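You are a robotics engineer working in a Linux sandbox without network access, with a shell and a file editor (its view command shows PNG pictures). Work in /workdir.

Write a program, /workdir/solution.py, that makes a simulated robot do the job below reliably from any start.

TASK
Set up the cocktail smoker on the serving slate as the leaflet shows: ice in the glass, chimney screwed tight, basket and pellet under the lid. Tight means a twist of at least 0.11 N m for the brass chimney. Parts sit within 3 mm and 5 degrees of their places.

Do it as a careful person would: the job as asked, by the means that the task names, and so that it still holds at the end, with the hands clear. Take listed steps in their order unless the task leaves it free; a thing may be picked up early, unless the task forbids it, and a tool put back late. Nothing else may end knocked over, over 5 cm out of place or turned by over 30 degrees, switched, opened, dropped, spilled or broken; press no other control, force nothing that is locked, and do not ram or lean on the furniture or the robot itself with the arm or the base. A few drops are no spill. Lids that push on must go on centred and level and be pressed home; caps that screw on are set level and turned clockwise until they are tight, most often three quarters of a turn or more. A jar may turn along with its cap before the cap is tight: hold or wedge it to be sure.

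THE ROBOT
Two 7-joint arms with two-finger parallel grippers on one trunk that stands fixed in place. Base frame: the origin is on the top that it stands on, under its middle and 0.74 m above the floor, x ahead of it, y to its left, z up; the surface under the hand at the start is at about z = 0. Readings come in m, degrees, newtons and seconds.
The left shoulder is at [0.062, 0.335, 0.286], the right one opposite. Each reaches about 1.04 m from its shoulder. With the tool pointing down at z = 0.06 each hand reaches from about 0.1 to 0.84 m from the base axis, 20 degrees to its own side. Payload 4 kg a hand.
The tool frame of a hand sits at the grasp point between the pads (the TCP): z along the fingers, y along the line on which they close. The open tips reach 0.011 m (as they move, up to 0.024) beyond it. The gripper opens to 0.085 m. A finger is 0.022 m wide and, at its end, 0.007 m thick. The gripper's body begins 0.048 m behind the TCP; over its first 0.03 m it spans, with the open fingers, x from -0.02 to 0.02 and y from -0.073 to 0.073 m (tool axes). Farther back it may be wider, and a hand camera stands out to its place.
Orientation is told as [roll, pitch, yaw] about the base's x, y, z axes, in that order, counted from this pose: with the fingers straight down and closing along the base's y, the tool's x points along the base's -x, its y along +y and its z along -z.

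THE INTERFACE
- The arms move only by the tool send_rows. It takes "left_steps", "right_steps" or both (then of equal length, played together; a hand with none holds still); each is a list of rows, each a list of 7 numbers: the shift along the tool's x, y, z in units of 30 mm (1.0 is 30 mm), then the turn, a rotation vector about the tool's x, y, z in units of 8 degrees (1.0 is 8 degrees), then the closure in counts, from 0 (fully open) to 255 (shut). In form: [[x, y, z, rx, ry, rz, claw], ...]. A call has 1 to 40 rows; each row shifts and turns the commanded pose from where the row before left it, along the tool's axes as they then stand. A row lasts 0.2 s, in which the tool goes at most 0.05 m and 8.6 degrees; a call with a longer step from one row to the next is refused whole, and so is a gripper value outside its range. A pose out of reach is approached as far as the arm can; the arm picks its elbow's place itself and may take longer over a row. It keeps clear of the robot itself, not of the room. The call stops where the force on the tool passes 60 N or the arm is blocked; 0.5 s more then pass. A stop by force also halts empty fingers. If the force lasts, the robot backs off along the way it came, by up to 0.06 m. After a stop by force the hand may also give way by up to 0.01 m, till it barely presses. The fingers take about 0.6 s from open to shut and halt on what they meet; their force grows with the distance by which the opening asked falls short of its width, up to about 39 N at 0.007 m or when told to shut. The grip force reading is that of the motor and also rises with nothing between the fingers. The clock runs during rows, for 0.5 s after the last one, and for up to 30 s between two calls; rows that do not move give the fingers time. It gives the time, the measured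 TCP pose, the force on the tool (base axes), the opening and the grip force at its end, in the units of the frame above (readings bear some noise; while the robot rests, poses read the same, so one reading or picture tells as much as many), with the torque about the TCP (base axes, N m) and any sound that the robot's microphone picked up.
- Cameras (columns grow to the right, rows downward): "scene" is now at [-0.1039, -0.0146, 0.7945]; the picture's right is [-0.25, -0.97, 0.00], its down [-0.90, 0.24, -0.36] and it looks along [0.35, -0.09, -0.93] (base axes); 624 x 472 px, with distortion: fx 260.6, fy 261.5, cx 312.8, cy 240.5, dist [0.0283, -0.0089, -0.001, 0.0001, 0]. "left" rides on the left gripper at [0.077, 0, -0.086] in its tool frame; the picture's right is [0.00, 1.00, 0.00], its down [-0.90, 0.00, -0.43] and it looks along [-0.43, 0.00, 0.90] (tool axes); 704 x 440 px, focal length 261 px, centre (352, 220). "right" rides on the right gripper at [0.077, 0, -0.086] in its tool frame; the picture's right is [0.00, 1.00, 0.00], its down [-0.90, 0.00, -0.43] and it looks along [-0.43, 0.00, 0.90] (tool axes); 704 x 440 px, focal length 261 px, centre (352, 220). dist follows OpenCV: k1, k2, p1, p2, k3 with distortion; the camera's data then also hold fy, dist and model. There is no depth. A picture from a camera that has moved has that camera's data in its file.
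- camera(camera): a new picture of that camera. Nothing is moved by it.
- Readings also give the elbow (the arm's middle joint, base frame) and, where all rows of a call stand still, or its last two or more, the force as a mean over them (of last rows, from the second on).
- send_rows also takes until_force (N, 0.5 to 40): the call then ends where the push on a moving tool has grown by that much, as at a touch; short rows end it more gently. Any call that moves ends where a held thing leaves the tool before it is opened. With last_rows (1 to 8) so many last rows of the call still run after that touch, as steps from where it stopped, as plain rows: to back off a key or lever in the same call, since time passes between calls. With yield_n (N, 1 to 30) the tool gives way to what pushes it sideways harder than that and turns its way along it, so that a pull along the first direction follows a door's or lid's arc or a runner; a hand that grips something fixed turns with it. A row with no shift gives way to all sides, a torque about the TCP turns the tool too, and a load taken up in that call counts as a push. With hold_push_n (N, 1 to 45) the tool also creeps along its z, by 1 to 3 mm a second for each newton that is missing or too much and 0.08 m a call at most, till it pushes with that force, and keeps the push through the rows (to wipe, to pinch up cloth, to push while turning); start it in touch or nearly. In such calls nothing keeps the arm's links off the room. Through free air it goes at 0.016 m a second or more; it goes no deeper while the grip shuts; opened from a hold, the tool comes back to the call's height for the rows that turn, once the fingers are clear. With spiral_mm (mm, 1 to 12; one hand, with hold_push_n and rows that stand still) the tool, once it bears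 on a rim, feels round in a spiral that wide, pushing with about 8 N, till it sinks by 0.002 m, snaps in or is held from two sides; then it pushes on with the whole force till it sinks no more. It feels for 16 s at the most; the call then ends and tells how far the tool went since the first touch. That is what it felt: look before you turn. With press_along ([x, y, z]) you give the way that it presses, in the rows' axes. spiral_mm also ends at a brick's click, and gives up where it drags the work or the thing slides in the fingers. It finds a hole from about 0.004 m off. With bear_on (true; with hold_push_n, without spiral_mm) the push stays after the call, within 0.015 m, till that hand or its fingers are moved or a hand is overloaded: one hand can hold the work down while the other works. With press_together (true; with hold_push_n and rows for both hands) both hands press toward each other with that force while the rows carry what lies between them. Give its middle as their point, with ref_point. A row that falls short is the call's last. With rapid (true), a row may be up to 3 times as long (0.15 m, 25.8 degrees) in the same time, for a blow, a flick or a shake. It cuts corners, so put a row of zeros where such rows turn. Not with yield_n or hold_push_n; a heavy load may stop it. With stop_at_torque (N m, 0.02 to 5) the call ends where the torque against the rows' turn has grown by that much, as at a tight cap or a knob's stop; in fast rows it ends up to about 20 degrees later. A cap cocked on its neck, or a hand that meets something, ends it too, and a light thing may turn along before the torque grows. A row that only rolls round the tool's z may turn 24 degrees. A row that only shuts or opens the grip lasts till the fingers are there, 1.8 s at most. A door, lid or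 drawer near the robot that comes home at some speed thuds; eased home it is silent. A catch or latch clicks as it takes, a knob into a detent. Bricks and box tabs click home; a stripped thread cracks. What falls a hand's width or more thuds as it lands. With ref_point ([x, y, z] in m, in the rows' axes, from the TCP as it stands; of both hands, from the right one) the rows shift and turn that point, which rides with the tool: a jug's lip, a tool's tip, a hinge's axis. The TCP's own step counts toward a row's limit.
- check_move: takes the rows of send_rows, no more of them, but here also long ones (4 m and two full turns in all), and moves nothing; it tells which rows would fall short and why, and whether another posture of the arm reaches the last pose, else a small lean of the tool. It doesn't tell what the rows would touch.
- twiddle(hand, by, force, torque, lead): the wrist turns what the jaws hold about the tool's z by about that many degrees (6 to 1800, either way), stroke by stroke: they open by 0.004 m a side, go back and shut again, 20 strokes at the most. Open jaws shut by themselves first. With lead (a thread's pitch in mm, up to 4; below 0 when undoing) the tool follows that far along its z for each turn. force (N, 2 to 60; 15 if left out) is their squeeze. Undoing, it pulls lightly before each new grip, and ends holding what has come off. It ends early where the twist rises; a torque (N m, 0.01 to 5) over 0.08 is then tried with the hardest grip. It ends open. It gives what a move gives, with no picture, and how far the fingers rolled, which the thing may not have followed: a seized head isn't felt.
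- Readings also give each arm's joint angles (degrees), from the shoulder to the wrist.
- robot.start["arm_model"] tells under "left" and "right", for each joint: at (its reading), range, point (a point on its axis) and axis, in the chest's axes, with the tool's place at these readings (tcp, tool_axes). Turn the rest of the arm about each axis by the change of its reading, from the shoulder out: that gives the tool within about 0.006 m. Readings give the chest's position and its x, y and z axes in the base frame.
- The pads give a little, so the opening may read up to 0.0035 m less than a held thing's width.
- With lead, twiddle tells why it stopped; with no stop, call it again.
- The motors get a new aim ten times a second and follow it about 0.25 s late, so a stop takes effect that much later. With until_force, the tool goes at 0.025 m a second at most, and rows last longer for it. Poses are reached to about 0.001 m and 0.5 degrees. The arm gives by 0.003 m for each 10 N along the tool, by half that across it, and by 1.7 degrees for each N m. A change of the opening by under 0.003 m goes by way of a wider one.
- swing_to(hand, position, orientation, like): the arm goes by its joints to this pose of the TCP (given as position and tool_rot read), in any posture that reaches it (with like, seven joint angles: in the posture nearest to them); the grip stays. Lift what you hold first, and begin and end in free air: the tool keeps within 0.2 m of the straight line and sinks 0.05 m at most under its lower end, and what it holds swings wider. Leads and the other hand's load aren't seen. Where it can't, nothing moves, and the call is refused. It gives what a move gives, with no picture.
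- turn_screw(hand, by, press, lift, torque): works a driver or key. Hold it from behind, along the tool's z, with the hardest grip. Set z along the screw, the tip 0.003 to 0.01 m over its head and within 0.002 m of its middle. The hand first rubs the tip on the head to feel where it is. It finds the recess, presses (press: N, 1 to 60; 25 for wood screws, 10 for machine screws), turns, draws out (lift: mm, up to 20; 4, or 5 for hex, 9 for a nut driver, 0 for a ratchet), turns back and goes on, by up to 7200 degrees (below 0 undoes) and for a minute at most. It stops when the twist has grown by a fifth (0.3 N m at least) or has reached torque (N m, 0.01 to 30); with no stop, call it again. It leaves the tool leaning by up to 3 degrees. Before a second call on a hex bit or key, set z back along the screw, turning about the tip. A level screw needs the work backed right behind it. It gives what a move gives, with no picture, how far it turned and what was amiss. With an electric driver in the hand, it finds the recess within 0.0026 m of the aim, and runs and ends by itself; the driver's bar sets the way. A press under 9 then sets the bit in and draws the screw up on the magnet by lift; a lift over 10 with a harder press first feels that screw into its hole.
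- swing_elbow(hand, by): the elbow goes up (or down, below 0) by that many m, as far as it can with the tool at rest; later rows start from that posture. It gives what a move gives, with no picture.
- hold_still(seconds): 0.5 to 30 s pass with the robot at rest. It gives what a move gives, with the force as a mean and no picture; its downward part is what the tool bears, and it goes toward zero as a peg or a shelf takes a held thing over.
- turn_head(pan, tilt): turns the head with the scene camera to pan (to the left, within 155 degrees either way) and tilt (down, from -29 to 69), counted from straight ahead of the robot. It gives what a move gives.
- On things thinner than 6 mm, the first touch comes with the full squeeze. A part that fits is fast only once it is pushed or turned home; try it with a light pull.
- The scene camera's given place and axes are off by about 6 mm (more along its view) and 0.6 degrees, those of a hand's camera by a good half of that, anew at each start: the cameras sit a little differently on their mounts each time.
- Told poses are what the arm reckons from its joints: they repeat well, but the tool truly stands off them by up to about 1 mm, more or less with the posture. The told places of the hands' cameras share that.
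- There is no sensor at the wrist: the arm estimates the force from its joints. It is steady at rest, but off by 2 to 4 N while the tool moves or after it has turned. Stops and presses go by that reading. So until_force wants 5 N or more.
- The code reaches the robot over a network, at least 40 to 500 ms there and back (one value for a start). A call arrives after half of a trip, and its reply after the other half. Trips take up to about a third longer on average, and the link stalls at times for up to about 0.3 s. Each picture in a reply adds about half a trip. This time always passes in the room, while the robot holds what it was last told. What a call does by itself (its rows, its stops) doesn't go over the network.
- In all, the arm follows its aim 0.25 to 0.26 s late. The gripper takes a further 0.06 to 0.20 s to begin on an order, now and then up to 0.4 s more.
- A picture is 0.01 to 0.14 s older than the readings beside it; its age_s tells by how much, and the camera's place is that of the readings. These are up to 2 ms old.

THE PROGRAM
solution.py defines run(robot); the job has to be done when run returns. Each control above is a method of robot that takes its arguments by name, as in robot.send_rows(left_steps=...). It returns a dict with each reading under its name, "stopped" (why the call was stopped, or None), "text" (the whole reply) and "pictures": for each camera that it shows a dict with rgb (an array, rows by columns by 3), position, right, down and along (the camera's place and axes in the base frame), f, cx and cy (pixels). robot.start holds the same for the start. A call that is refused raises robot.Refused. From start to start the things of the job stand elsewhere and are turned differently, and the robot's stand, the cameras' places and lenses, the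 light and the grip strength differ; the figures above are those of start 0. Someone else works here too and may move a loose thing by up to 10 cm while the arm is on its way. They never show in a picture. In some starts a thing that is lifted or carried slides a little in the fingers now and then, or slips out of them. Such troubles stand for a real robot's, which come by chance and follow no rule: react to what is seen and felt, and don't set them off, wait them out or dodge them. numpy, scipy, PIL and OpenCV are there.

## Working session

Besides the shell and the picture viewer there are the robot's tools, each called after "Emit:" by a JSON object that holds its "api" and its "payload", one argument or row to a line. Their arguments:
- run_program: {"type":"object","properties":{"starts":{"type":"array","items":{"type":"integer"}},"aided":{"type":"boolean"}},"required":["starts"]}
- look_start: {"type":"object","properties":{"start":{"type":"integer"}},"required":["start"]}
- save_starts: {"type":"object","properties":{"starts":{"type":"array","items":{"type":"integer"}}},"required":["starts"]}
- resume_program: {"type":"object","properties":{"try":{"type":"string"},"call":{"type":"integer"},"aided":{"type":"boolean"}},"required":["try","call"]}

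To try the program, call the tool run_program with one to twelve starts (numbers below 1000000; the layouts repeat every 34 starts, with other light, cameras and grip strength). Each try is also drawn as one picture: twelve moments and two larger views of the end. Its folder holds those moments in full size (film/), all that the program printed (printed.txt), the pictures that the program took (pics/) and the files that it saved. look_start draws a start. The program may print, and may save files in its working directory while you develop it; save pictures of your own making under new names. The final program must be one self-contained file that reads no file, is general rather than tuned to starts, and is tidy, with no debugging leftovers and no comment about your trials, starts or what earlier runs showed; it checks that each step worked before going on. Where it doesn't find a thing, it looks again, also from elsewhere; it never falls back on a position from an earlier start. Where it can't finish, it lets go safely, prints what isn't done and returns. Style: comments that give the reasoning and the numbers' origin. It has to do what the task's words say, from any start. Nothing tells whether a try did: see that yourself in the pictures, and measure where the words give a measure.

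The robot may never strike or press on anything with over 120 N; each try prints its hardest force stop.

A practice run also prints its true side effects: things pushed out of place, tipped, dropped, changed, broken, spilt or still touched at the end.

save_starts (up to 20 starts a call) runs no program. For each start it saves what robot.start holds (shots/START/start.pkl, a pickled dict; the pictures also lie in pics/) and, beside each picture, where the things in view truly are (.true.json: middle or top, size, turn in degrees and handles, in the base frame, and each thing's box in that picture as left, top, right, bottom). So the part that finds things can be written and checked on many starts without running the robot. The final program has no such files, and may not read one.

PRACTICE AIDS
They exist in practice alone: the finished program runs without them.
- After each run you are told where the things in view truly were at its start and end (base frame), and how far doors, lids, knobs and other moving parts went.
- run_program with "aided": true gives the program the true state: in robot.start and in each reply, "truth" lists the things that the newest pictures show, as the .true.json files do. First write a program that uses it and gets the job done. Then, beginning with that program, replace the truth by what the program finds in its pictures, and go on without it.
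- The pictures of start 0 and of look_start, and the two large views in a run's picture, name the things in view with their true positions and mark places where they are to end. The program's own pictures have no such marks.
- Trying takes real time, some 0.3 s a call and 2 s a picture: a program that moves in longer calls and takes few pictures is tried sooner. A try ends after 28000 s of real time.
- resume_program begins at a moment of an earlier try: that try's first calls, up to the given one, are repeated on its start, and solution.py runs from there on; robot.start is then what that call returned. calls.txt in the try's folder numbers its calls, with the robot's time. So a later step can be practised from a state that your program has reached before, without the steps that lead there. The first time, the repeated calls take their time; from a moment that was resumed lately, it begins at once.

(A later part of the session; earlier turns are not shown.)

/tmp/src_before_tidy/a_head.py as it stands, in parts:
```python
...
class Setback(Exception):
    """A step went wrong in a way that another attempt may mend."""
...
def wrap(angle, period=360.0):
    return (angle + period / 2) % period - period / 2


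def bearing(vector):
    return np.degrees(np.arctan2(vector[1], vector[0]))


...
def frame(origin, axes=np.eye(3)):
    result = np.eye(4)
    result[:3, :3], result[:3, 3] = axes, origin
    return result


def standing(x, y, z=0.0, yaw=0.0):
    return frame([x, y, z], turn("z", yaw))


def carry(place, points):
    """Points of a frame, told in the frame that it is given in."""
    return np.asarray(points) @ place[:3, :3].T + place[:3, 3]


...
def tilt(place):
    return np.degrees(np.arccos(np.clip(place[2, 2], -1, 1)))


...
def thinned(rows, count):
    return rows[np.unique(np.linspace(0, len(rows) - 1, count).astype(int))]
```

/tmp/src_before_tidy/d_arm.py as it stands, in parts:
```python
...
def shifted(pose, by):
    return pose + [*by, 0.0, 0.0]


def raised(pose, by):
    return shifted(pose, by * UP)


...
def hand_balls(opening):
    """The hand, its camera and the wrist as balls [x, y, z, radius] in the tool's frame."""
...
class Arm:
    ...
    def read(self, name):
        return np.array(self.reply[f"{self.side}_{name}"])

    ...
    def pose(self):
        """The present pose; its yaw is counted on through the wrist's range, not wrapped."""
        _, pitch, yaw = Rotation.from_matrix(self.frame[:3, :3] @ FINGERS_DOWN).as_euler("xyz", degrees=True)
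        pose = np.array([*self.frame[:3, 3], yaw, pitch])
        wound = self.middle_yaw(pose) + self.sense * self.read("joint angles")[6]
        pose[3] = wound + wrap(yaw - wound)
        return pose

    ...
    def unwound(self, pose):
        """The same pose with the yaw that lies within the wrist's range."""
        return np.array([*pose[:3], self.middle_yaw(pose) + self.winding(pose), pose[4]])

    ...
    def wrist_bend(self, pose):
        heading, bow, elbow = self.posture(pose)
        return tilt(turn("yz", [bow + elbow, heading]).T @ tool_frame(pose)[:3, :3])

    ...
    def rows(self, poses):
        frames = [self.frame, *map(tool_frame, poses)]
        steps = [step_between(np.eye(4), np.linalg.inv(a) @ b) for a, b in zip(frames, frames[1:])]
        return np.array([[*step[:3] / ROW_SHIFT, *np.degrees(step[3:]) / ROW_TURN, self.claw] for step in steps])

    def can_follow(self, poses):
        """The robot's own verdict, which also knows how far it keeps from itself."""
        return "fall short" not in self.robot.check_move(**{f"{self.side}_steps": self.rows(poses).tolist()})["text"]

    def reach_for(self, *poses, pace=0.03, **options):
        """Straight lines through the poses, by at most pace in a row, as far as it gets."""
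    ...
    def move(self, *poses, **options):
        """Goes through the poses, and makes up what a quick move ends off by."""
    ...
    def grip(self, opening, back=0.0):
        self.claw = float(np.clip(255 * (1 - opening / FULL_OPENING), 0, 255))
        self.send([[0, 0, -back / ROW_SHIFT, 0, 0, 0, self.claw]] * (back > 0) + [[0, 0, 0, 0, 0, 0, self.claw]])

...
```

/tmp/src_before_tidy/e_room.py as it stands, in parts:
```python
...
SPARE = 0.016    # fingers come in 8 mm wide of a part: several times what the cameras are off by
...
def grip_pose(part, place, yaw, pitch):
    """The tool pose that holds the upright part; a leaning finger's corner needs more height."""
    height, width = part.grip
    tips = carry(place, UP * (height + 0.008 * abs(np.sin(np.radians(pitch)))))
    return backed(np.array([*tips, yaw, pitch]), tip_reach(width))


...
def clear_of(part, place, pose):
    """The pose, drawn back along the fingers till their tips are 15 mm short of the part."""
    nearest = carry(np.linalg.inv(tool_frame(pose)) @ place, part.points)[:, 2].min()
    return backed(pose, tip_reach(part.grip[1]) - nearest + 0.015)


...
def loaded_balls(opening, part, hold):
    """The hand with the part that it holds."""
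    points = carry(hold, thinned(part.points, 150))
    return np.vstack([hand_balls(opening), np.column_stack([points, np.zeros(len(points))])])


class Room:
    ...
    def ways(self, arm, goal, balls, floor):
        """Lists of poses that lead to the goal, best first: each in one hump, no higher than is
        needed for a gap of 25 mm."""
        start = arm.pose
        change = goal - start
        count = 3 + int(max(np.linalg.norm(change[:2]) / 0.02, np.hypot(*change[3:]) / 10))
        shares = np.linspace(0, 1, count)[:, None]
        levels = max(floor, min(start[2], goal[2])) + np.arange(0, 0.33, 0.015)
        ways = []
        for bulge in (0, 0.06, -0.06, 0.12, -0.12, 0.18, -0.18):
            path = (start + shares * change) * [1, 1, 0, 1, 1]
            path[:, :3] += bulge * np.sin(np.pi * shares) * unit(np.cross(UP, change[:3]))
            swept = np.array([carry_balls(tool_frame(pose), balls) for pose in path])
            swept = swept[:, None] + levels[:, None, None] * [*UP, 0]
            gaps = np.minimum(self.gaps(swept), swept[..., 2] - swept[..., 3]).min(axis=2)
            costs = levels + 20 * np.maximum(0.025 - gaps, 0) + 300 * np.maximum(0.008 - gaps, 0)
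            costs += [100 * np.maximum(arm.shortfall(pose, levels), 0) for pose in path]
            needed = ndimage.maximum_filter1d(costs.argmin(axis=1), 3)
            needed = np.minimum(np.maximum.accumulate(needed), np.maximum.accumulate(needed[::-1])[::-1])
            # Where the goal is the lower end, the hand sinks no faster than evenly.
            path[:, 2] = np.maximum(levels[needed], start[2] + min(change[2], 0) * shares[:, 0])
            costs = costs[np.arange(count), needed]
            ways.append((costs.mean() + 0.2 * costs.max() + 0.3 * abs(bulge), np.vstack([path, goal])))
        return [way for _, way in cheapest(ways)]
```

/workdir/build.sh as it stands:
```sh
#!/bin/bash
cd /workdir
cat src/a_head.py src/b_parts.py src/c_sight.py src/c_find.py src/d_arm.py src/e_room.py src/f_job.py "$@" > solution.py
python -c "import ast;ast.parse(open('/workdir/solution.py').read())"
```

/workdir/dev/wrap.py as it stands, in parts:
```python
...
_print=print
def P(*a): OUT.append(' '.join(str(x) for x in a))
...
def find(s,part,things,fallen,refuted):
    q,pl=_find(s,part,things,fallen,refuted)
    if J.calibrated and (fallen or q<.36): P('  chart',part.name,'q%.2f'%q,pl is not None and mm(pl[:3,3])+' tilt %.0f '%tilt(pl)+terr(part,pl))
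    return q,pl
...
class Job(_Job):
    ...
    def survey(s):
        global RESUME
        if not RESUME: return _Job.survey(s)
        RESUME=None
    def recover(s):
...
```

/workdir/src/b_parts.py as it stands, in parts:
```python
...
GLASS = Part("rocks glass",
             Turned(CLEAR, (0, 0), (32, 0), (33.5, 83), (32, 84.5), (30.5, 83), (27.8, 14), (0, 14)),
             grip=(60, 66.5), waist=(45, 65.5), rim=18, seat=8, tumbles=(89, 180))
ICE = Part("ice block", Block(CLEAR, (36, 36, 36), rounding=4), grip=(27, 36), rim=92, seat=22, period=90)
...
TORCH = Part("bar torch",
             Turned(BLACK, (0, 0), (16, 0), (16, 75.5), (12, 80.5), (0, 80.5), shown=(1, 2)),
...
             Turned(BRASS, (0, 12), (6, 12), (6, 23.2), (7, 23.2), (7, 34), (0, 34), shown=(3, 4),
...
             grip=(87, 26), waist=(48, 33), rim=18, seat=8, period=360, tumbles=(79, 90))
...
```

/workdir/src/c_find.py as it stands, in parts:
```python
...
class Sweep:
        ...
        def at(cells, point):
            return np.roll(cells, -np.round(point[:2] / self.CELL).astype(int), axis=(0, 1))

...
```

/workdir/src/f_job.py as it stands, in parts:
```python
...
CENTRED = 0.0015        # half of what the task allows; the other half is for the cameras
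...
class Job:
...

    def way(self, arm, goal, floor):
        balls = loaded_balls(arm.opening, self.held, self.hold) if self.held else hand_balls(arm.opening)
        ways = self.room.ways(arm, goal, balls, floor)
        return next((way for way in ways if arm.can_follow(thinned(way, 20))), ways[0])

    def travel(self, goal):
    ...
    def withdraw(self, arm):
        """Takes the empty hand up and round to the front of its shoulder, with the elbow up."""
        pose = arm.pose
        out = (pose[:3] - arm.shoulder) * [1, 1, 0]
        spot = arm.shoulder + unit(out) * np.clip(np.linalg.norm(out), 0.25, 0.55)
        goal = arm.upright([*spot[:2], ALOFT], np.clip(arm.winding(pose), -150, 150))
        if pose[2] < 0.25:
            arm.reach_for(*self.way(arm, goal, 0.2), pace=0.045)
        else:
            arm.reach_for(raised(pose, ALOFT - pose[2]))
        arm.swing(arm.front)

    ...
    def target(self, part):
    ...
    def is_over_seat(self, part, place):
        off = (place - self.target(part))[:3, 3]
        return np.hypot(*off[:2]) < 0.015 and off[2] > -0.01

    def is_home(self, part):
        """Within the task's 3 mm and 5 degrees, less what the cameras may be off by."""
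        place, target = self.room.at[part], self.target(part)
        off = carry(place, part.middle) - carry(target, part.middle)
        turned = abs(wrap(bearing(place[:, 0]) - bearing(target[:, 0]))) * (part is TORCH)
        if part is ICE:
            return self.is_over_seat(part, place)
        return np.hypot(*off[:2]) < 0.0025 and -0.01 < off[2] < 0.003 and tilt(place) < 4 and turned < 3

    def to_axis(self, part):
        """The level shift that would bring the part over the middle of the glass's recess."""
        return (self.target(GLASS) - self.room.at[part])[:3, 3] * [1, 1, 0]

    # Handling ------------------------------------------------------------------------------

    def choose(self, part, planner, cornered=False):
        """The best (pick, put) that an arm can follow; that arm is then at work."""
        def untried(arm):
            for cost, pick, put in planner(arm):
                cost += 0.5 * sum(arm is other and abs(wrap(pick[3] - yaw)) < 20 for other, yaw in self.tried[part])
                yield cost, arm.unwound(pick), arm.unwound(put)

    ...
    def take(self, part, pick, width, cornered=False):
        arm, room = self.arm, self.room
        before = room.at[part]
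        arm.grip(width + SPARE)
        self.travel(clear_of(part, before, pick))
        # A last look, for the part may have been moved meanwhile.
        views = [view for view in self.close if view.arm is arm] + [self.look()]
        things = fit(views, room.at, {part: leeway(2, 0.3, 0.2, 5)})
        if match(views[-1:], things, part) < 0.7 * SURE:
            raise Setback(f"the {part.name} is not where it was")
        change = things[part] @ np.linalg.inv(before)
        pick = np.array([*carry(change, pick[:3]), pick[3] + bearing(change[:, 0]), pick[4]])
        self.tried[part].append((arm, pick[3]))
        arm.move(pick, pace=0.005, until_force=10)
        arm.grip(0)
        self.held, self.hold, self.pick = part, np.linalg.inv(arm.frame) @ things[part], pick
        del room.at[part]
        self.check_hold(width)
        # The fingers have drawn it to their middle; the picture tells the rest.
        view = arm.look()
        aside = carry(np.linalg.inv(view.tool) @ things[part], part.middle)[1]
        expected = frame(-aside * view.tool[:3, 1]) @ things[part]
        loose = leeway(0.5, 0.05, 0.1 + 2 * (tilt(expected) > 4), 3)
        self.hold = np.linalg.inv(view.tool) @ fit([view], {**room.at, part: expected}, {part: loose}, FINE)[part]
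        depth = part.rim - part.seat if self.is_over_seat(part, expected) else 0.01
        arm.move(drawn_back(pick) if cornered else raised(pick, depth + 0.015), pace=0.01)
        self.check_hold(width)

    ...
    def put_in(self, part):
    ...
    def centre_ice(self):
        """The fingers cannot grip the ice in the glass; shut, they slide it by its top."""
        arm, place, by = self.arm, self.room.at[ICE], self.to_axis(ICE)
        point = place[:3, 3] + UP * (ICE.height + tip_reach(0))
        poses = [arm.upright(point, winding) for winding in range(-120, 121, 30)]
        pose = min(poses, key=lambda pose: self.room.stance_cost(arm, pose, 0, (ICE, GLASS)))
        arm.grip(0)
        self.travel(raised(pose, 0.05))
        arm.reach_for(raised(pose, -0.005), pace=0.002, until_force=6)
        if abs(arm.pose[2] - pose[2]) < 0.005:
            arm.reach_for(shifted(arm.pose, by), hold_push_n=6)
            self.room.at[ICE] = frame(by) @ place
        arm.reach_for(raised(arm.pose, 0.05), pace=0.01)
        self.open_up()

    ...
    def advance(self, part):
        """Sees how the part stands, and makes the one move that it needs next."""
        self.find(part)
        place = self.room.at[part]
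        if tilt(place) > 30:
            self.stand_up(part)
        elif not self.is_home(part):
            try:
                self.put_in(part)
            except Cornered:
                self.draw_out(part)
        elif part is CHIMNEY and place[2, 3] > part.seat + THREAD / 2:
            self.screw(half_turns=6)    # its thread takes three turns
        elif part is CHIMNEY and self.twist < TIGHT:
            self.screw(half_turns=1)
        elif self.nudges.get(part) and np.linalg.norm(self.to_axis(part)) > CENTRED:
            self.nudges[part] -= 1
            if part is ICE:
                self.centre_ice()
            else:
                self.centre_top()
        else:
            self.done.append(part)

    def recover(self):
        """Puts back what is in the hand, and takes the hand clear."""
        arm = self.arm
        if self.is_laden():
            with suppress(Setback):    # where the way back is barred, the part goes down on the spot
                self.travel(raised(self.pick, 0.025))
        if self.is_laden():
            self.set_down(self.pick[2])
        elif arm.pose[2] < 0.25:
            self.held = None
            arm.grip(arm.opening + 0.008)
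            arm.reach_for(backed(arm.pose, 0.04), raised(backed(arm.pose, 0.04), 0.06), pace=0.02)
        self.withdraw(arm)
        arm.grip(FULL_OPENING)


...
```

View /tmp/m.png

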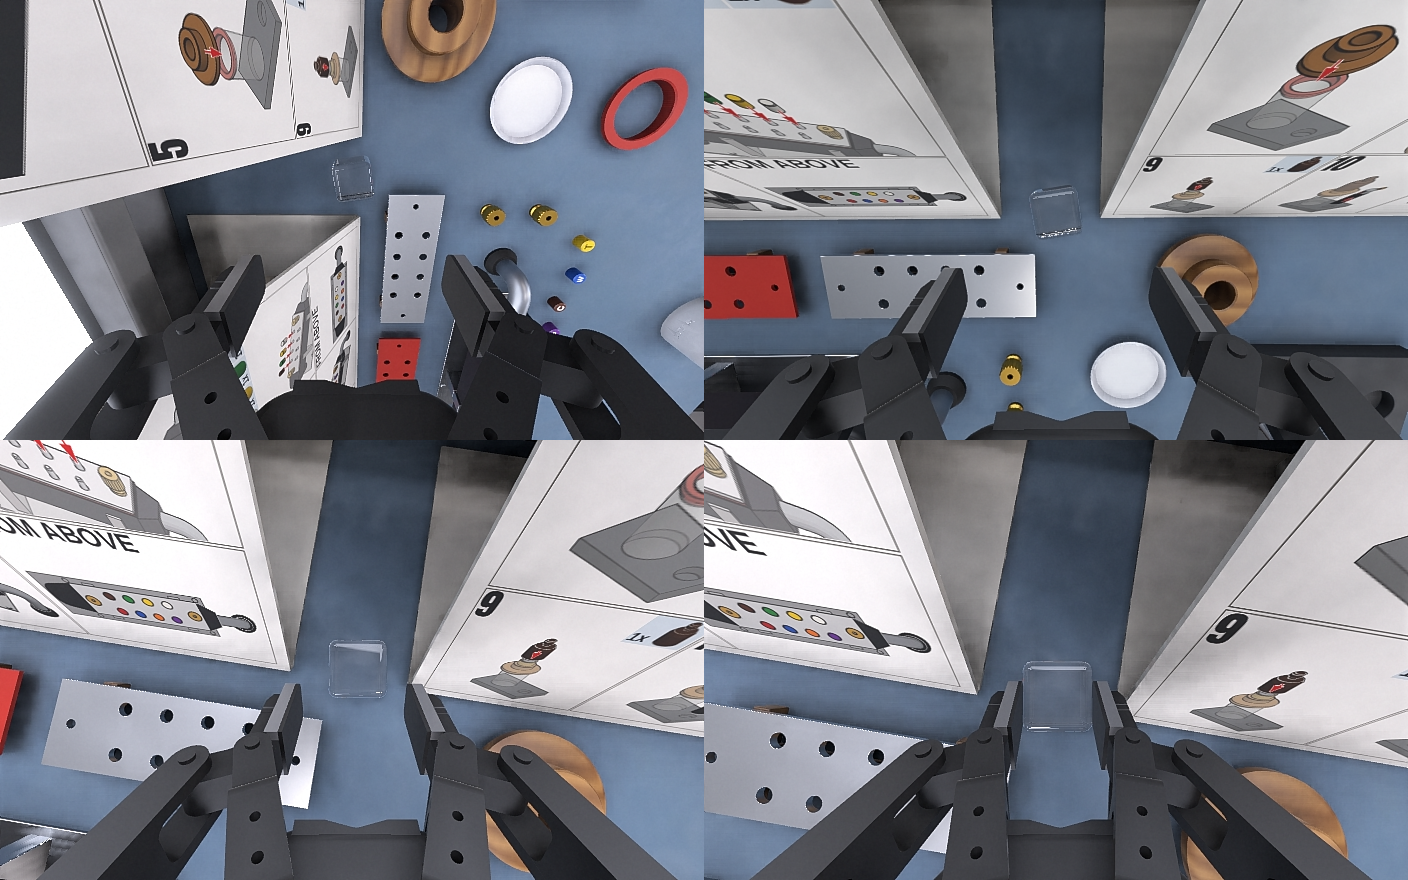

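```bash
cd /workdir; grep -h -B3 -A3 "++++++" runs/034_start3415/out.txt runs/035_start3419/out.txt runs/038_start3405/out.txt runs/038_start3410/out.txt | cut -c1-130; cat > /tmp/t3.py <<'EOF'

RESUME=('047_start20005',111)
def _run(robot):
    job = Job(robot); job.recover(); job.survey()
    job.find(ICE)
    arm=job.arm
    pick=arm.unwound(grip_pose(ICE,job.room.at[ICE],368,-25)); arm.grip(.052)
    goal=clear_of(ICE,job.room.at[ICE],pick)
    _print(arm.pose.round(3),goal.round(3))
    for way in job.room.ways(arm,goal,hand_balls(arm.opening),0)[:2]:
        r=robot.r.check_move(**{arm.side+'_steps':arm.rows(thinned(way,20)).tolist()})
        _print({k:str(v)[:900] for k,v in r.items() if k!='truth'})
        _print([round(arm.wrist_bend(p)) for p in thinned(way,20)])
EOF
./build.sh dev/wrap.py /tmp/t3.py
```

```text
  seen rocks glass l v94 1 q0.56 [138.1 -33.2 0.5] tilt 0.2 err[0.1 -0.2 0.5] ttilt 0
END rocks glass 0 #351
  seen rim seal l v96 1 q0.62 [95.4 -223.0 0.1] tilt 0.2 err[0.4 -0.0 0.1] ttilt 0
   #363 check_move ['(row 4: the arm would meet the other arm; sho']++++++
   #370 send_rows ['left hand out of reach, approached as far as the arm can: row 7 (row 7: the arm would meet the other']
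  plan right [236. -38.] [270.  64.] cost 3.0
  take rim seal v98 q0.69 moved [-1.4 0.5 -0.3] err[-1.0 0.5 -0.2] ttilt 0
--
  plan right [151. -38.] [150.  64.] cost 2.4
  take smoke top v127 q0.60 moved [-1.6 1.1 -0.6] err[-1.1 1.4 -0.6] ttilt 0
   #535 send_rows ['right hand out of reach, approached as far as the arm can: row 2 (row 2: the arm would meet the robo']
   #536 check_move ["(row 1: the arm would meet the robot's body; "]++++++
   #543 send_rows ['right hand out of reach, approached as far as the arm can: row 1 (row 1: the arm would meet the robo']
  chart smoke top q0.63 [142.7 107.7 35.5] tilt 180 miderr[-0.2 0.7 -0.2] ttilt 180
  chart rim seal q0.72 [299.8 -323.3 0.3] tilt 0 err[-0.2 -0.3 0.3] ttilt 0
--
  seen rocks glass r v46 1 q0.51 [244.9 120.3 1.5] tilt 0.7 err[0.9 -1.7 1.5] ttilt 0
  seen rocks glass r v46 27 q0.53 [244.7 120.0 1.0] tilt 0.7 err[0.7 -2.0 1.0] ttilt 0
END rocks glass 0 #212
   #213 check_move ['(row 4: joint 6, 7 at its end (1 is at the sh']++++++
   #220 send_rows ['right hand out of reach, approached as far as the arm can: row 5 (row 5: joint 6, 7 at its end (1 is']
  seen snuffer lid r v48 1 q0.48 [214.2 -151.3 -0.2] tilt 0.1 err[0.2 -0.3 -0.2] ttilt 0
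   #235 check_move ["(row 8: the arm would meet the robot's body; "]+++++
--
  seen ice block l v31 1 q0.53 [271.3 -171.5 22.0] tilt 0.0 err[0.3 0.5 0.0] y0.1 ttilt 0
DONE ice block off [-1.1 -0.7 0.0] true rel[-1.0 0.0] z0.0 axis [-0.0 0.5] [-0.6 0.8] t 324.3 #158
  seen rim seal l v33 1 q0.70 [31.9 -216.2 0.1] tilt 0.2 err[-0.1 0.8 0.1] ttilt 0
   #171 check_move ['(row 5: the arm would meet the other arm; sho']++++++
   #178 send_rows ['left hand out of reach, approached as far as the arm can: row 8 (row 8: the arm would meet the other']
  plan left [240. -10.] [113. -10.] cost 1.2
  take rim seal v35 q0.73 moved [-0.0 0.1 -0.0] err[-0.1 0.9 0.1] ttilt 0
--
  seen brass chimney l v57 1 q0.56 [234.1 -224.0 114.6] tilt 0.4 err[0.1 0.0 0.6] ttilt 0
DONE brass chimney off [-0.1 0.0 -3.9] true rel[0.0 0.0] z0.0 axis [0.4 -0.4] [1.5 0.0] t 757.8 #349
  seen mesh basket l v59 1 q0.58 [366.4 -308.2 0.0] tilt 0.2 err[0.4 0.8 0.0] ttilt 0
   #362 check_move ['(row 1: joint 4 at its end (1 is at the shoul']++++++
   #369 send_rows ['left hand out of reach, approached as far as the arm can: row 3 (row 3: joint 4 at its end (1 is at ']
  plan left [111.   5.] [106.   5.] cost 0.3
  take mesh basket v61 q0.52 moved [-0.1 -0.1 0.4] err[0.3 0.7 0.5] ttilt 0
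--
  seen mesh basket l v65 1 q0.53 [234.1 -223.8 128.4] tilt 1.8 err[0.1 1.2 0.4] ttilt 0
DONE mesh basket off [-0.3 -0.3 0.4] true rel[0.0 -1.0] z0.0 axis [0.2 -0.4] [1.5 -1.0] t 856.7 #403
  seen wood pellet l v67 1 q0.67 [46.9 -252.1 0.0] tilt 0.1 err[0.9 0.9 0.0] ttilt 0
   #416 check_move ['(row 3: joint 6 at its end (1 is at the shoul']++++++
   #423 send_rows ['left hand out of reach, approached as far as the arm can: row 13 (row 13: joint 6 at its end (1 is a']
  plan left [-49. -25.] [181. -25.] cost 2.6
  take wood pellet v69 q0.63 moved [0.1 -0.1 -0.1] err[1.0 0.8 -0.1] ttilt 0
```

Emit:
{"api": "resume_program", "payload": {
  "try": "047_start20005",
  "call": 111,
  "aided": true
}}

```text
start 20005: the program crashed; ended at 265 s after 14 calls; force stops 0; side effects: none; picture: runs/048_start20005/film.png
truly, at the start (base frame, m): serving slate middle [0.353, -0.119, 0.009], turned -91.0 degrees; rocks glass middle [0.114, 0.046, 0.042], turned 25.0 degrees; ice block middle [0.541, 0.123, 0.018], turned -171.0 degrees; rim seal middle [0.274, 0.061, 0.006], turned -152.0 degrees; smoke top middle [0.475, -0.005, 0.018], turned -90.0 degrees; mesh basket middle [0.431, -0.348, 0.012], turned -54.0 degrees; wood pellet middle [0.488, -0.29, 0.016], turned -147.0 degrees; snuffer lid middle [0.368, -0.28, 0.035], turned 22.0 degrees; bar torch middle [0.128, -0.066, 0.054], turned -165.0 degrees; brass chimney middle [0.159, -0.141, 0.014], turned 157.0 degrees; smoker leaflet middle [0.629, -0.125, 0.133], turned -90.0 degrees; ice dish middle [0.38, 0.055, 0.005], turned -90.0 degrees; button plate middle [0.475, 0.23, 0.014], turned -90.0 degrees; thumb nut middle [0.39, 0.165, 0.01], turned -90.0 degrees; plate rest middle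 [0.475, 0.23, 0.006], turned -90.0 degrees; thumb nut middle [0.335, 0.165, 0.01], turned -90.0 degrees
truly, at the end (base frame, m): serving slate middle [0.353, -0.119, 0.009], turned -91.0 degrees; rocks glass middle [0.355, -0.09, 0.05], turned 22.0 degrees; ice block middle [0.541, 0.123, 0.018], turned -171.0 degrees; rim seal middle [0.274, 0.061, 0.006], turned -152.0 degrees; smoke top middle [0.475, -0.005, 0.018], turned -90.0 degrees; mesh basket middle [0.431, -0.348, 0.012], turned -54.0 degrees; wood pellet middle [0.488, -0.29, 0.016], turned -147.0 degrees; snuffer lid middle [0.368, -0.28, 0.035], turned 22.0 degrees; bar torch middle [0.128, -0.066, 0.054], turned -165.0 degrees; brass chimney middle [0.159, -0.141, 0.014], turned 157.0 degrees; button plate middle [0.475, 0.23, 0.014], turned -90.0 degrees; plate rest middle [0.475, 0.23, 0.006], turned -90.0 degrees; thumb nut middle [0.39, 0.165, 0.01], turned -90.0 degrees; ice dish middle [0.38, 0.055, 0.005], turned -90.0 degrees; thumb nut middle [0.335, 0.165, 0.01], turned -90.0 degrees; smoker leaflet middle [0.629, -0.125, 0.133], turned -90.0 degrees
[ 0.541  0.122  0.177 89.851 -0.148] [ 5.20e-01  1.19e-01  7.60e-02  3.68e+02 -2.50e+01]
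{'stopped': 'None', 'text': 'right hand would fall short: row 10, 11 (row 10: joint 6 at its end (1 is at the shoulder); short by 0.004 m and 12.0 degrees; another posture of the arm reaches the last pose)', 'right hand would fall short': 'row 10, 11 (row 10: joint 6 at its end (1 is at the shoulder); short by 0.004 m and 12.0 degrees; another posture of the arm reaches the last pose)', 'pictures': '{}'}
[102, 100, 101, 103, 103, 108, 112, 117, 119, 121, 121, 118, 116, 110, 102, 98, 84, 68, 49, 34]
{'stopped': 'None', 'text': 'right hand would fall short: row 8, 9, 10, 11, 12, 13 (row 8: joint 6 at its end (1 is at the shoulder); short by 0.002 m and 3.0 degrees; another posture of the arm reaches the last pose)', 'right hand would fall short': 'row 8, 9, 10, 11, 12, 13 (row 8: joint 6 at its end (1 is at the shoulder); short by 0.002 m and 3.0 degrees; another posture of the arm reaches the last pose)', 'pictures': '{}'}
solution.py:767: RuntimeWarning: invalid value encountered in arccos
  elbow = np.arccos((span ** 2 - UPPER_ARM ** 2 - FOREARM ** 2) / (2 * UPPER_ARM * FOREARM))
solution.py:768: RuntimeWarning: invalid value encountered in arccos
  rise = np.arccos((span ** 2 + UPPER_ARM ** 2 - FOREARM ** 2) / (2 * UPPER_ARM * span))
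cpu 1 pics 2
Traceback (most recent call last):
  File "solution.py", line 1629, in run
    try: _run(Proxy(robot))
         ~~~~^^^^^^^^^^^^^^
  File "solution.py", line 1647, in _run
    _print([round(arm.wrist_bend(p)) for p in thinned(way,20)])
            ~~~~~^^^^^^^^^^^^^^^^^^^
ValueError: cannot convert float NaN to integer
```

```bash
cd /workdir; ./build.sh; diff dev/final_v1.py solution.py | cut -c1-150; ls runs | tail -3
```

```text
271c271
<              Turned(STEEL, (0, 80.5), (12.7, 80.5), (12.7, 103.4), (11, 106), (0, 106), shown=(2,)),
---
>              Turned(STEEL, (0, 80.5), (12.3, 80.5), (12.3, 105.7), (10.3, 108), (0, 108), shown=(2,)),
273c273
<                     place=frame([0, 0, 0.098], turn("y", 90))),
---
>                     place=frame([0, 0, 0.0975], turn("y", 90))),
487a488,489
>         if part is ICE:    # which has 4 to 5 mm of play in the glass
>             yield from (seat @ standing(*0.0045 * turn("z", way)[:, 0], yaw) for way in range(yaw, yaw + 360, 45))
1031a1034
> FAINT = 0.25            # ice on the table shows less than that; the table's own grain gives up to 0.2
1032a1036,1037
> TIGHT = 0.16            # N m: the task's 0.11, and 0.05 that a mean of three readings may be off by
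> CAUGHT = 0.004          # a rim holds a part 5.5 mm or more over its seat; its height is known to 3
1048,1049c1053,1054
<         self.surveys = 0
<         self.calibrated = self.tight = False
---
>         self.twist = 0.0            # what the chimney has borne without turning, in N m
>         self.surveys, self.calibrated = 0, False
1188c1193,1194
<         if seated and quality < 1.3 * SURE:
---
>         # Ice that has slid along two of its sides still matches by those, so it is always doubted.
>         if in_glass or seated and quality < 1.3 * SURE:
1193c1199,1200
<         if quality > SURE:
---
>         found = quality > (FAINT if part is ICE and not seated else SURE)
>         if found:
1195c1202
<         return quality > SURE
---
>         return found
1230c1237
<         return np.hypot(*off[:2]) < 0.0025 and -0.01 < off[2] < 0.003 and max(tilt(place), turned) < 4
---
>         return np.hypot(*off[:2]) < 0.0025 and -0.01 < off[2] < 0.003 and tilt(place) < 4 and turned < 3
1358,1359c1365,1367
<             if arm.pose[2] - put[2] > 0.0025:    # it has caught on the rim
<                 arm.roll(0, hold_push_n=6, spiral_mm=3)
---
>             if arm.pose[2] - put[2] > CAUGHT:
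>                 # Pressing straight down, so that a leaning hand does not shove the part aside.
>                 arm.roll(0, hold_push_n=6, spiral_mm=3, press_along=(-UP @ arm.frame[:3, :3]).tolist())
1361c1369
<             if arm.pose[2] - put[2] < 0.004:
---
>             if arm.pose[2] - put[2] <= CAUGHT:
1418,1420c1426,1427
<             # A mean of three readings is off by about 0.05 N m: so much is added to the task's 0.11.
<             self.tight = len(gripping) >= 3 and np.mean(gripping[-3:]) - np.mean(free) > 0.16
<             if self.tight:
---
>             self.twist = np.mean(gripping[-3:]) - np.mean(free) if len(gripping) >= 3 else 0.0
>             if self.twist >= TIGHT:
1454c1461
<         elif part is CHIMNEY and not self.tight:
---
>         elif part is CHIMNEY and self.twist < TIGHT:
1502c1509,1512
<     print("Not done: " + ", ".join(undone) if undone else "The smoker is set up.")
---
>     if undone:
>         print("Not done: " + ", ".join(undone))
>     else:
>         print(f"The smoker is set up; its chimney took a twist of {job.twist:.2f} N m.")
047_start20025
047_start20029
048_start20005
```

```bash
cd /workdir; python - <<'EOF'
def sub(path, a, b):
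    s = open(path).read()
    assert s.count(a) == 1, (path, a, s.count(a))
    open(path, 'w').write(s.replace(a, b))
sub('src/e_room.py', """        ways = []
        for bulge in (0, 0.06, -0.06, 0.12, -0.12, 0.18, -0.18):
            path = (start + shares * change) * [1, 1, 0, 1, 1]
""", """        # A leaning hand that turns far may overbend the wrist, unless it comes upright midway.
        uprights = (False, True) if abs(change[3]) > 90 and abs(start[4] + goal[4]) > 10 else (False,)
        ways = []
        for bulge, upright in product((0, 0.06, -0.06, 0.12, -0.12, 0.18, -0.18), uprights):
            path = (start + shares * change) * [1, 1, 0, 1, 1]
            path[:, 4:] *= 1 - upright * np.sin(np.pi * shares)
""")
sub('src/e_room.py', """            ways.append((costs.mean() + 0.2 * costs.max() + 0.3 * abs(bulge), np.vstack([path, goal])))
""", """            cost = costs.mean() + 0.2 * costs.max() + 0.3 * abs(bulge) + 0.02 * upright
            ways.append((cost, np.vstack([path, goal])))
""")
p='src/f_job.py'
sub(p, """    def way(self, arm, goal, floor):
        balls = loaded_balls(arm.opening, self.held, self.hold) if self.held else hand_balls(arm.opening)
        ways = self.room.ways(arm, goal, balls, floor)
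        return next((way for way in ways if arm.can_follow(thinned(way, 20))), ways[0])
""", '''    def way(self, arm, goal, floor, retreat=False):
        """The best way that the arm can follow. A retreat is made even if it may fall short."""
        balls = loaded_balls(arm.opening, self.held, self.hold) if self.held else hand_balls(arm.opening)
        ways = self.room.ways(arm, goal, balls, floor)
        for way in ways:
            if arm.can_follow(thinned(way, 20)):
                return way
        if retreat:
            return ways[0]
        raise Setback(f"the {arm.side} arm finds no way")
''')
sub(p, "arm.reach_for(*self.way(arm, goal, 0.2), pace=0.045)", "arm.reach_for(*self.way(arm, goal, 0.2, retreat=True), pace=0.045)")
sub(p, """                self.travel(raised(self.pick, 0.025))
""", """                arm.move(*self.way(arm, raised(self.pick, 0.025), 0, retreat=True))
""")
sub(p, """        self.tried[part].append((arm, pick[3]))
        arm.move(pick""", """        arm.move(pick""")
sub(p, """        before = room.at[part]
        arm.grip(width + SPARE)
""", """        before = room.at[part]
        self.tried[part].append((arm, pick[3]))
        arm.grip(width + SPARE)
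""")
sub(p, """        place, target = self.room.at[part], self.target(part)
        off = carry(place, part.middle) - carry(target, part.middle)
        turned = abs(wrap(bearing(place[:, 0]) - bearing(target[:, 0]))) * (part is TORCH)
        if part is ICE:
            return self.is_over_seat(part, place)
""", """        place = self.room.at[part]
        if part is ICE:    # which cannot be taken out again, only slid
            return self.is_over_seat(part, place)
        off, turned = carry(place, part.middle) - carry(self.target(part), part.middle), abs(self.to_square(part))
""")
sub(p, """        return (self.target(GLASS) - self.room.at[part])[:3, 3] * [1, 1, 0]
""", '''        return (self.target(GLASS) - self.room.at[part])[:3, 3] * [1, 1, 0]

    def to_square(self, part):
        """The turn that would set the part as the leaflet has it; a round one needs none."""
        by = bearing(self.target(part)[:, 0]) - bearing(self.room.at[part][:, 0])
        return wrap(by, part.period) if part.period else 0.0

    def is_neat(self, part):
        return np.linalg.norm(self.to_axis(part)) <= CENTRED and abs(self.to_square(part)) <= SQUARE
''')
sub(p, "and tilt(place) < 4 and turned < 3", "and tilt(place) < 4 and turned <= SQUARE")
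sub(p, """TIGHT = 0.16 """, """SQUARE = 3              # the task's 5 degrees, less the 2 that a seen turn may be off by
TIGHT = 0.16 """)
sub(p, "elif self.nudges.get(part) and np.linalg.norm(self.to_axis(part)) > CENTRED:", "elif self.nudges.get(part) and not self.is_neat(part):")
sub(p, '''shut, they slide it by its top."""
        arm, place, by = self.arm, self.room.at[ICE], self.to_axis(ICE)
''', '''shut, they slide and turn it by its top."""
        arm, place, by, spin = self.arm, self.room.at[ICE], self.to_axis(ICE), self.to_square(ICE)
''')
sub(p, """            arm.reach_for(shifted(arm.pose, by), hold_push_n=6)
            self.room.at[ICE] = frame(by) @ place
""", """            arm.reach_for(arm.pose + [*by, spin, 0], hold_push_n=6)
            self.room.at[ICE] = frame(by) @ place @ standing(0, 0, 0, spin)
""")
EOF
cat > /tmp/t3.py <<'EOF'

RESUME=('047_start20005',111)
def _run(robot):
    job = Job(robot); job.recover(); job.survey()
    job.find(ICE)
    arm=job.arm
    pick=arm.unwound(grip_pose(ICE,job.room.at[ICE],368.5,-25))
    put=arm.unwound(grip_pose(ICE,job.target(ICE),179,-25))
    job.choose=lambda *a,**k:(pick,put)
    job.put_in(ICE)
    for _ in range(5):
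        if ICE not in job.done: job.advance(ICE); P('true yaw',TR['ice block']['yaw'])
EOF
./build.sh dev/wrap.py /tmp/t3.py; awk 'length>120' src/*.py
```

```text
(no output)
```

Emit:
{"api": "resume_program", "payload": {
  "try": "047_start20005",
  "call": 111,
  "aided": true
}}

```text
start 20005: the program ran to its end; ended at 314 s after 40 calls; force stops 0; side effects: none; picture: runs/049_start20005/film.png
truly, at the start (base frame, m): serving slate middle [0.353, -0.119, 0.009], turned -91.0 degrees; rocks glass middle [0.114, 0.046, 0.042], turned 25.0 degrees; ice block middle [0.541, 0.123, 0.018], turned -171.0 degrees; rim seal middle [0.274, 0.061, 0.006], turned -152.0 degrees; smoke top middle [0.475, -0.005, 0.018], turned -90.0 degrees; mesh basket middle [0.431, -0.348, 0.012], turned -54.0 degrees; wood pellet middle [0.488, -0.29, 0.016], turned -147.0 degrees; snuffer lid middle [0.368, -0.28, 0.035], turned 22.0 degrees; bar torch middle [0.128, -0.066, 0.054], turned -165.0 degrees; brass chimney middle [0.159, -0.141, 0.014], turned 157.0 degrees; smoker leaflet middle [0.629, -0.125, 0.133], turned -90.0 degrees; ice dish middle [0.38, 0.055, 0.005], turned -90.0 degrees; button plate middle [0.475, 0.23, 0.014], turned -90.0 degrees; thumb nut middle [0.39, 0.165, 0.01], turned -90.0 degrees; plate rest middle [0.475, 0.23, 0.006], turned -90.0 degrees; thumb nut middle [0.335, 0.165, 0.01], turned -90.0 degrees
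truly, at the end (base frame, m): serving slate middle [0.353, -0.119, 0.009], turned -91.0 degrees; rocks glass middle [0.355, -0.09, 0.05], turned 22.0 degrees; ice block middle [0.354, -0.09, 0.04], turned 1.0 degrees; rim seal middle [0.274, 0.061, 0.006], turned -152.0 degrees; smoke top middle [0.475, -0.005, 0.018], turned -90.0 degrees; mesh basket middle [0.431, -0.348, 0.012], turned -54.0 degrees; wood pellet middle [0.488, -0.29, 0.016], turned -147.0 degrees; snuffer lid middle [0.368, -0.28, 0.035], turned 22.0 degrees; bar torch middle [0.128, -0.066, 0.054], turned -165.0 degrees; brass chimney middle [0.159, -0.141, 0.014], turned 157.0 degrees; ice dish middle [0.38, 0.055, 0.005], turned -90.0 degrees; smoker leaflet middle [0.629, -0.125, 0.133], turned -90.0 degrees; thumb nut middle [0.335, 0.165, 0.01], turned -90.0 degrees; thumb nut middle [0.39, 0.165, 0.01], turned -90.0 degrees; yellow button middle [0.273, 0.203, 0.007], turned -90.0 degrees; button plate middle [0.475, 0.23, 0.014], turned -90.0 degrees
true yaw 1.0
cpu 4 pics 8
```

```bash
cd /workdir; cut -c1-150 runs/049_start20005/out.txt; cat > /tmp/t3.py <<'EOF'

RESUME=('047_start20005',193)
def _run(robot):
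    job = Job(robot); job.recover(); job.survey()
    for _ in range(5):
        if ICE not in job.done: job.advance(ICE); P(' true yaw',TR['ice block']['yaw'])
EOF
./build.sh dev/wrap.py /tmp/t3.py
```

```text
 
  seen ice block r v0 1 q0.61 [541.5 122.3 0.0] tilt 0.2 err[0.5 -0.7 0.0] y-1.2 ttilt 0
  take ice block v2 q0.54 moved [-0.0 -0.2 0.1] err[0.4 -0.9 0.1] y-0.5 ttilt 0
  SLID v4 q0.52 [-0.0 0.0 -1.2] [-0.  -0.   0.1] err[0.8 -0.7 -0.9] y1.0 ttilt 0
  put_in rocks glass v5 q0.69 moved [-0.4 0.0 0.0] err[-0.2 -1.0 0.3] ttilt 0
  down [-0.9 0.3 0.9] F [ 1.5 -1.2 -0.6] true rel[-1.0 0.0] z42.0
  seen ice block r v6 1 q0.62 [354.4 -90.3 22.0] tilt 0.0 err[0.4 -0.3 0.0] y-0.3 ttilt 0
  seen ice block r v6 55 q0.62 [354.4 -90.3 22.0] tilt 0.0 err[0.4 -0.3 0.0] y-0.3 ttilt 0
DONE ice block off [-1.1 0.7 0.0] true rel[-1.0 0.0] z0.0 axis [0.1 1.1] [0.5 1.0] t 314.2 #40
true yaw 1.0
cpu 4 pics 8
```

Emit:
{"api": "resume_program", "payload": {
  "try": "047_start20005",
  "call": 193,
  "aided": true
}}

```text
start 20005: the program ran to its end; ended at 495 s after 62 calls; force stops 0; side effects: none; picture: runs/050_start20005/film.png
truly, at the start (base frame, m): serving slate middle [0.353, -0.119, 0.009], turned -91.0 degrees; rocks glass middle [0.114, 0.046, 0.042], turned 25.0 degrees; ice block middle [0.541, 0.123, 0.018], turned -171.0 degrees; rim seal middle [0.274, 0.061, 0.006], turned -152.0 degrees; smoke top middle [0.475, -0.005, 0.018], turned -90.0 degrees; mesh basket middle [0.431, -0.348, 0.012], turned -54.0 degrees; wood pellet middle [0.488, -0.29, 0.016], turned -147.0 degrees; snuffer lid middle [0.368, -0.28, 0.035], turned 22.0 degrees; bar torch middle [0.128, -0.066, 0.054], turned -165.0 degrees; brass chimney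 middle [0.159, -0.141, 0.014], turned 157.0 degrees; smoker leaflet middle [0.629, -0.125, 0.133], turned -90.0 degrees; ice dish middle [0.38, 0.055, 0.005], turned -90.0 degrees; button plate middle [0.475, 0.23, 0.014], turned -90.0 degrees; thumb nut middle [0.39, 0.165, 0.01], turned -90.0 degrees; plate rest middle [0.475, 0.23, 0.006], turned -90.0 degrees; thumb nut middle [0.335, 0.165, 0.01], turned -90.0 degrees
truly, at the end (base frame, m): serving slate middle [0.353, -0.119, 0.009], turned -91.0 degrees; rocks glass middle [0.355, -0.09, 0.05], turned 22.0 degrees; ice block middle [0.354, -0.09, 0.04], turned -87.0 degrees; rim seal middle [0.274, 0.061, 0.006], turned -152.0 degrees; smoke top middle [0.475, -0.005, 0.018], turned -90.0 degrees; mesh basket middle [0.431, -0.348, 0.012], turned -54.0 degrees; wood pellet middle [0.488, -0.29, 0.016], turned -147.0 degrees; snuffer lid middle [0.368, -0.28, 0.035], turned 22.0 degrees; bar torch middle [0.128, -0.066, 0.054], turned -165.0 degrees; brass chimney middle [0.159, -0.141, 0.014], turned 157.0 degrees; smoker leaflet middle [0.629, -0.125, 0.133], turned -90.0 degrees; ice dish middle [0.38, 0.055, 0.005], turned -90.0 degrees; thumb nut middle [0.39, 0.165, 0.01], turned -90.0 degrees; thumb nut middle [0.335, 0.165, 0.01], turned -90.0 degrees; yellow button middle [0.273, 0.203, 0.007], turned -90.0 degrees; button plate middle [0.475, 0.23, 0.014], turned -90.0 degrees
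cpu 8 pics 8
```

```bash
cd /workdir; ./build.sh; cut -c1-150 runs/050_start20005/out.txt
```

```text
 
  seen ice block r v0 1 q0.59 [352.3 -91.0 22.0] tilt 0.0 err[0.3 -1.0 0.0] y-0.6 ttilt 0
  seen ice block r v0 55 q0.59 [352.3 -91.0 22.0] tilt 0.0 err[0.3 -1.0 0.0] y-0.6 ttilt 0
 true yaw -84.0
  seen ice block r v2 1 q0.63 [353.2 -90.9 22.0] tilt 0.0 err[0.2 -0.9 0.0] y0.2 ttilt 0
  seen ice block r v2 55 q0.63 [353.2 -90.9 22.0] tilt 0.0 err[0.2 -0.9 0.0] y0.2 ttilt 0
 true yaw -87.0
  seen ice block r v4 1 q0.63 [354.4 -90.6 22.0] tilt 0.0 err[0.4 -0.6 0.0] y-0.1 ttilt 0
  seen ice block r v4 55 q0.63 [354.4 -90.6 22.0] tilt 0.0 err[0.4 -0.6 0.0] y-0.1 ttilt 0
 true yaw -87.0
  seen ice block r v6 1 q0.65 [354.6 -90.3 22.0] tilt 0.0 err[0.6 -0.3 0.0] y-0.3 ttilt 0
  seen ice block r v6 55 q0.65 [354.6 -90.3 22.0] tilt 0.0 err[0.6 -0.3 0.0] y-0.3 ttilt 0
DONE ice block off [-0.9 0.5 0.0] true rel[-1.0 0.0] z0.0 axis [0.2 0.6] [0.5 1.0] t 495.1 #62
 true yaw -87.0
cpu 8 pics 8
```

```bash
cd /workdir; python - <<'EOF'
def sub(path, a, b):
    s = open(path).read()
    assert s.count(a) == 1, (path, a, s.count(a))
    open(path, 'w').write(s.replace(a, b))
sub('src/f_job.py', """            arm.reach_for(arm.pose + [*by, spin, 0], hold_push_n=6)
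""", """            # A few rows at rest let the push build up.
            arm.reach_for(*[arm.pose] * 3, *np.linspace(arm.pose, arm.pose + [*by, spin, 0], 5), hold_push_n=6)
""")
EOF
./build.sh dev/wrap.py /tmp/t3.py
```

```text
(no output)
```

Emit:
{"api": "resume_program", "payload": {
  "try": "047_start20005",
  "call": 193,
  "aided": true
}}

```text
start 20005: the program ran to its end; ended at 479 s after 49 calls; force stops 0; side effects: none; picture: runs/051_start20005/film.png
truly, at the start (base frame, m): serving slate middle [0.353, -0.119, 0.009], turned -91.0 degrees; rocks glass middle [0.114, 0.046, 0.042], turned 25.0 degrees; ice block middle [0.541, 0.123, 0.018], turned -171.0 degrees; rim seal middle [0.274, 0.061, 0.006], turned -152.0 degrees; smoke top middle [0.475, -0.005, 0.018], turned -90.0 degrees; mesh basket middle [0.431, -0.348, 0.012], turned -54.0 degrees; wood pellet middle [0.488, -0.29, 0.016], turned -147.0 degrees; snuffer lid middle [0.368, -0.28, 0.035], turned 22.0 degrees; bar torch middle [0.128, -0.066, 0.054], turned -165.0 degrees; brass chimney middle [0.159, -0.141, 0.014], turned 157.0 degrees; smoker leaflet middle [0.629, -0.125, 0.133], turned -90.0 degrees; ice dish middle [0.38, 0.055, 0.005], turned -90.0 degrees; button plate middle [0.475, 0.23, 0.014], turned -90.0 degrees; thumb nut middle [0.39, 0.165, 0.01], turned -90.0 degrees; plate rest middle [0.475, 0.23, 0.006], turned -90.0 degrees; thumb nut middle [0.335, 0.165, 0.01], turned -90.0 degrees
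truly, at the end (base frame, m): serving slate middle [0.353, -0.119, 0.009], turned -91.0 degrees; rocks glass middle [0.355, -0.09, 0.05], turned 22.0 degrees; ice block middle [0.354, -0.091, 0.04], turned -89.0 degrees; rim seal middle [0.274, 0.061, 0.006], turned -152.0 degrees; smoke top middle [0.475, -0.005, 0.018], turned -90.0 degrees; mesh basket middle [0.431, -0.348, 0.012], turned -54.0 degrees; wood pellet middle [0.488, -0.29, 0.016], turned -147.0 degrees; snuffer lid middle [0.368, -0.28, 0.035], turned 22.0 degrees; bar torch middle [0.128, -0.066, 0.054], turned -165.0 degrees; brass chimney middle [0.159, -0.141, 0.014], turned 157.0 degrees; ice dish middle [0.38, 0.055, 0.005], turned -90.0 degrees; smoker leaflet middle [0.629, -0.125, 0.133], turned -90.0 degrees; thumb nut middle [0.335, 0.165, 0.01], turned -90.0 degrees; thumb nut middle [0.39, 0.165, 0.01], turned -90.0 degrees; yellow button middle [0.273, 0.203, 0.007], turned -90.0 degrees; button plate middle [0.475, 0.23, 0.014], turned -90.0 degrees
cpu 7 pics 6
```

```bash
cd /workdir; ./build.sh; cut -c1-150 runs/051_start20005/out.txt
```

```text
 
  seen ice block r v0 1 q0.61 [352.3 -90.8 22.0] tilt 0.0 err[0.3 -0.8 0.0] y-0.3 ttilt 0
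  seen ice block r v0 55 q0.61 [352.3 -90.8 22.0] tilt 0.0 err[0.3 -0.8 0.0] y-0.3 ttilt 0
 true yaw -87.0
  seen ice block r v2 1 q0.64 [354.4 -91.5 22.0] tilt 0.0 err[0.4 -0.5 0.0] y-0.4 ttilt 0
  seen ice block r v2 55 q0.64 [354.4 -91.5 22.0] tilt 0.0 err[0.4 -0.5 0.0] y-0.4 ttilt 0
 true yaw -89.0
  seen ice block r v4 1 q0.64 [354.3 -91.2 22.0] tilt 0.0 err[0.3 -0.2 0.0] y0.3 ttilt 0
  seen ice block r v4 55 q0.64 [354.3 -91.2 22.0] tilt 0.0 err[0.3 -0.2 0.0] y0.3 ttilt 0
DONE ice block off [-1.1 -0.3 0.0] true rel[-1.0 -1.0] z0.0 axis [0.0 0.0] [0.5 0.0] t 479.0 #49
 true yaw -89.0
cpu 7 pics 6
```

```bash
cd /workdir; ./build.sh; awk 'length>120' solution.py; python -c "import solution"; cp solution.py dev/final_v2.py; tail -28 solution.py
```

```text
        arm.grip(FULL_OPENING)


def run(robot):
    job = Job(robot)
    moves, lost = dict.fromkeys(STEPS, 0), True
    while (part := next((part for part in STEPS if part not in job.done), None)) and moves[part] < MOVES_A_PART:
        moves[part] += 1
        try:
            if lost:
                job.recover()
                job.survey()
                lost = False
            job.advance(part)
        except (Setback, robot.Refused) as setback:
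            print(f"{part.name}: {setback}; looking again")
            lost = True
    try:
        if lost:
            job.recover()
        job.park(job.arm)
    except (Setback, robot.Refused) as setback:
        print(f"The {job.arm.side} hand could not be taken clear: {setback}")
    undone = [part.name for part in STEPS if part not in job.done]
    if undone:
        print("Not done: " + ", ".join(undone))
    else:
        print(f"The smoker is set up; its chimney took a twist of {job.twist:.2f} N m.")
```

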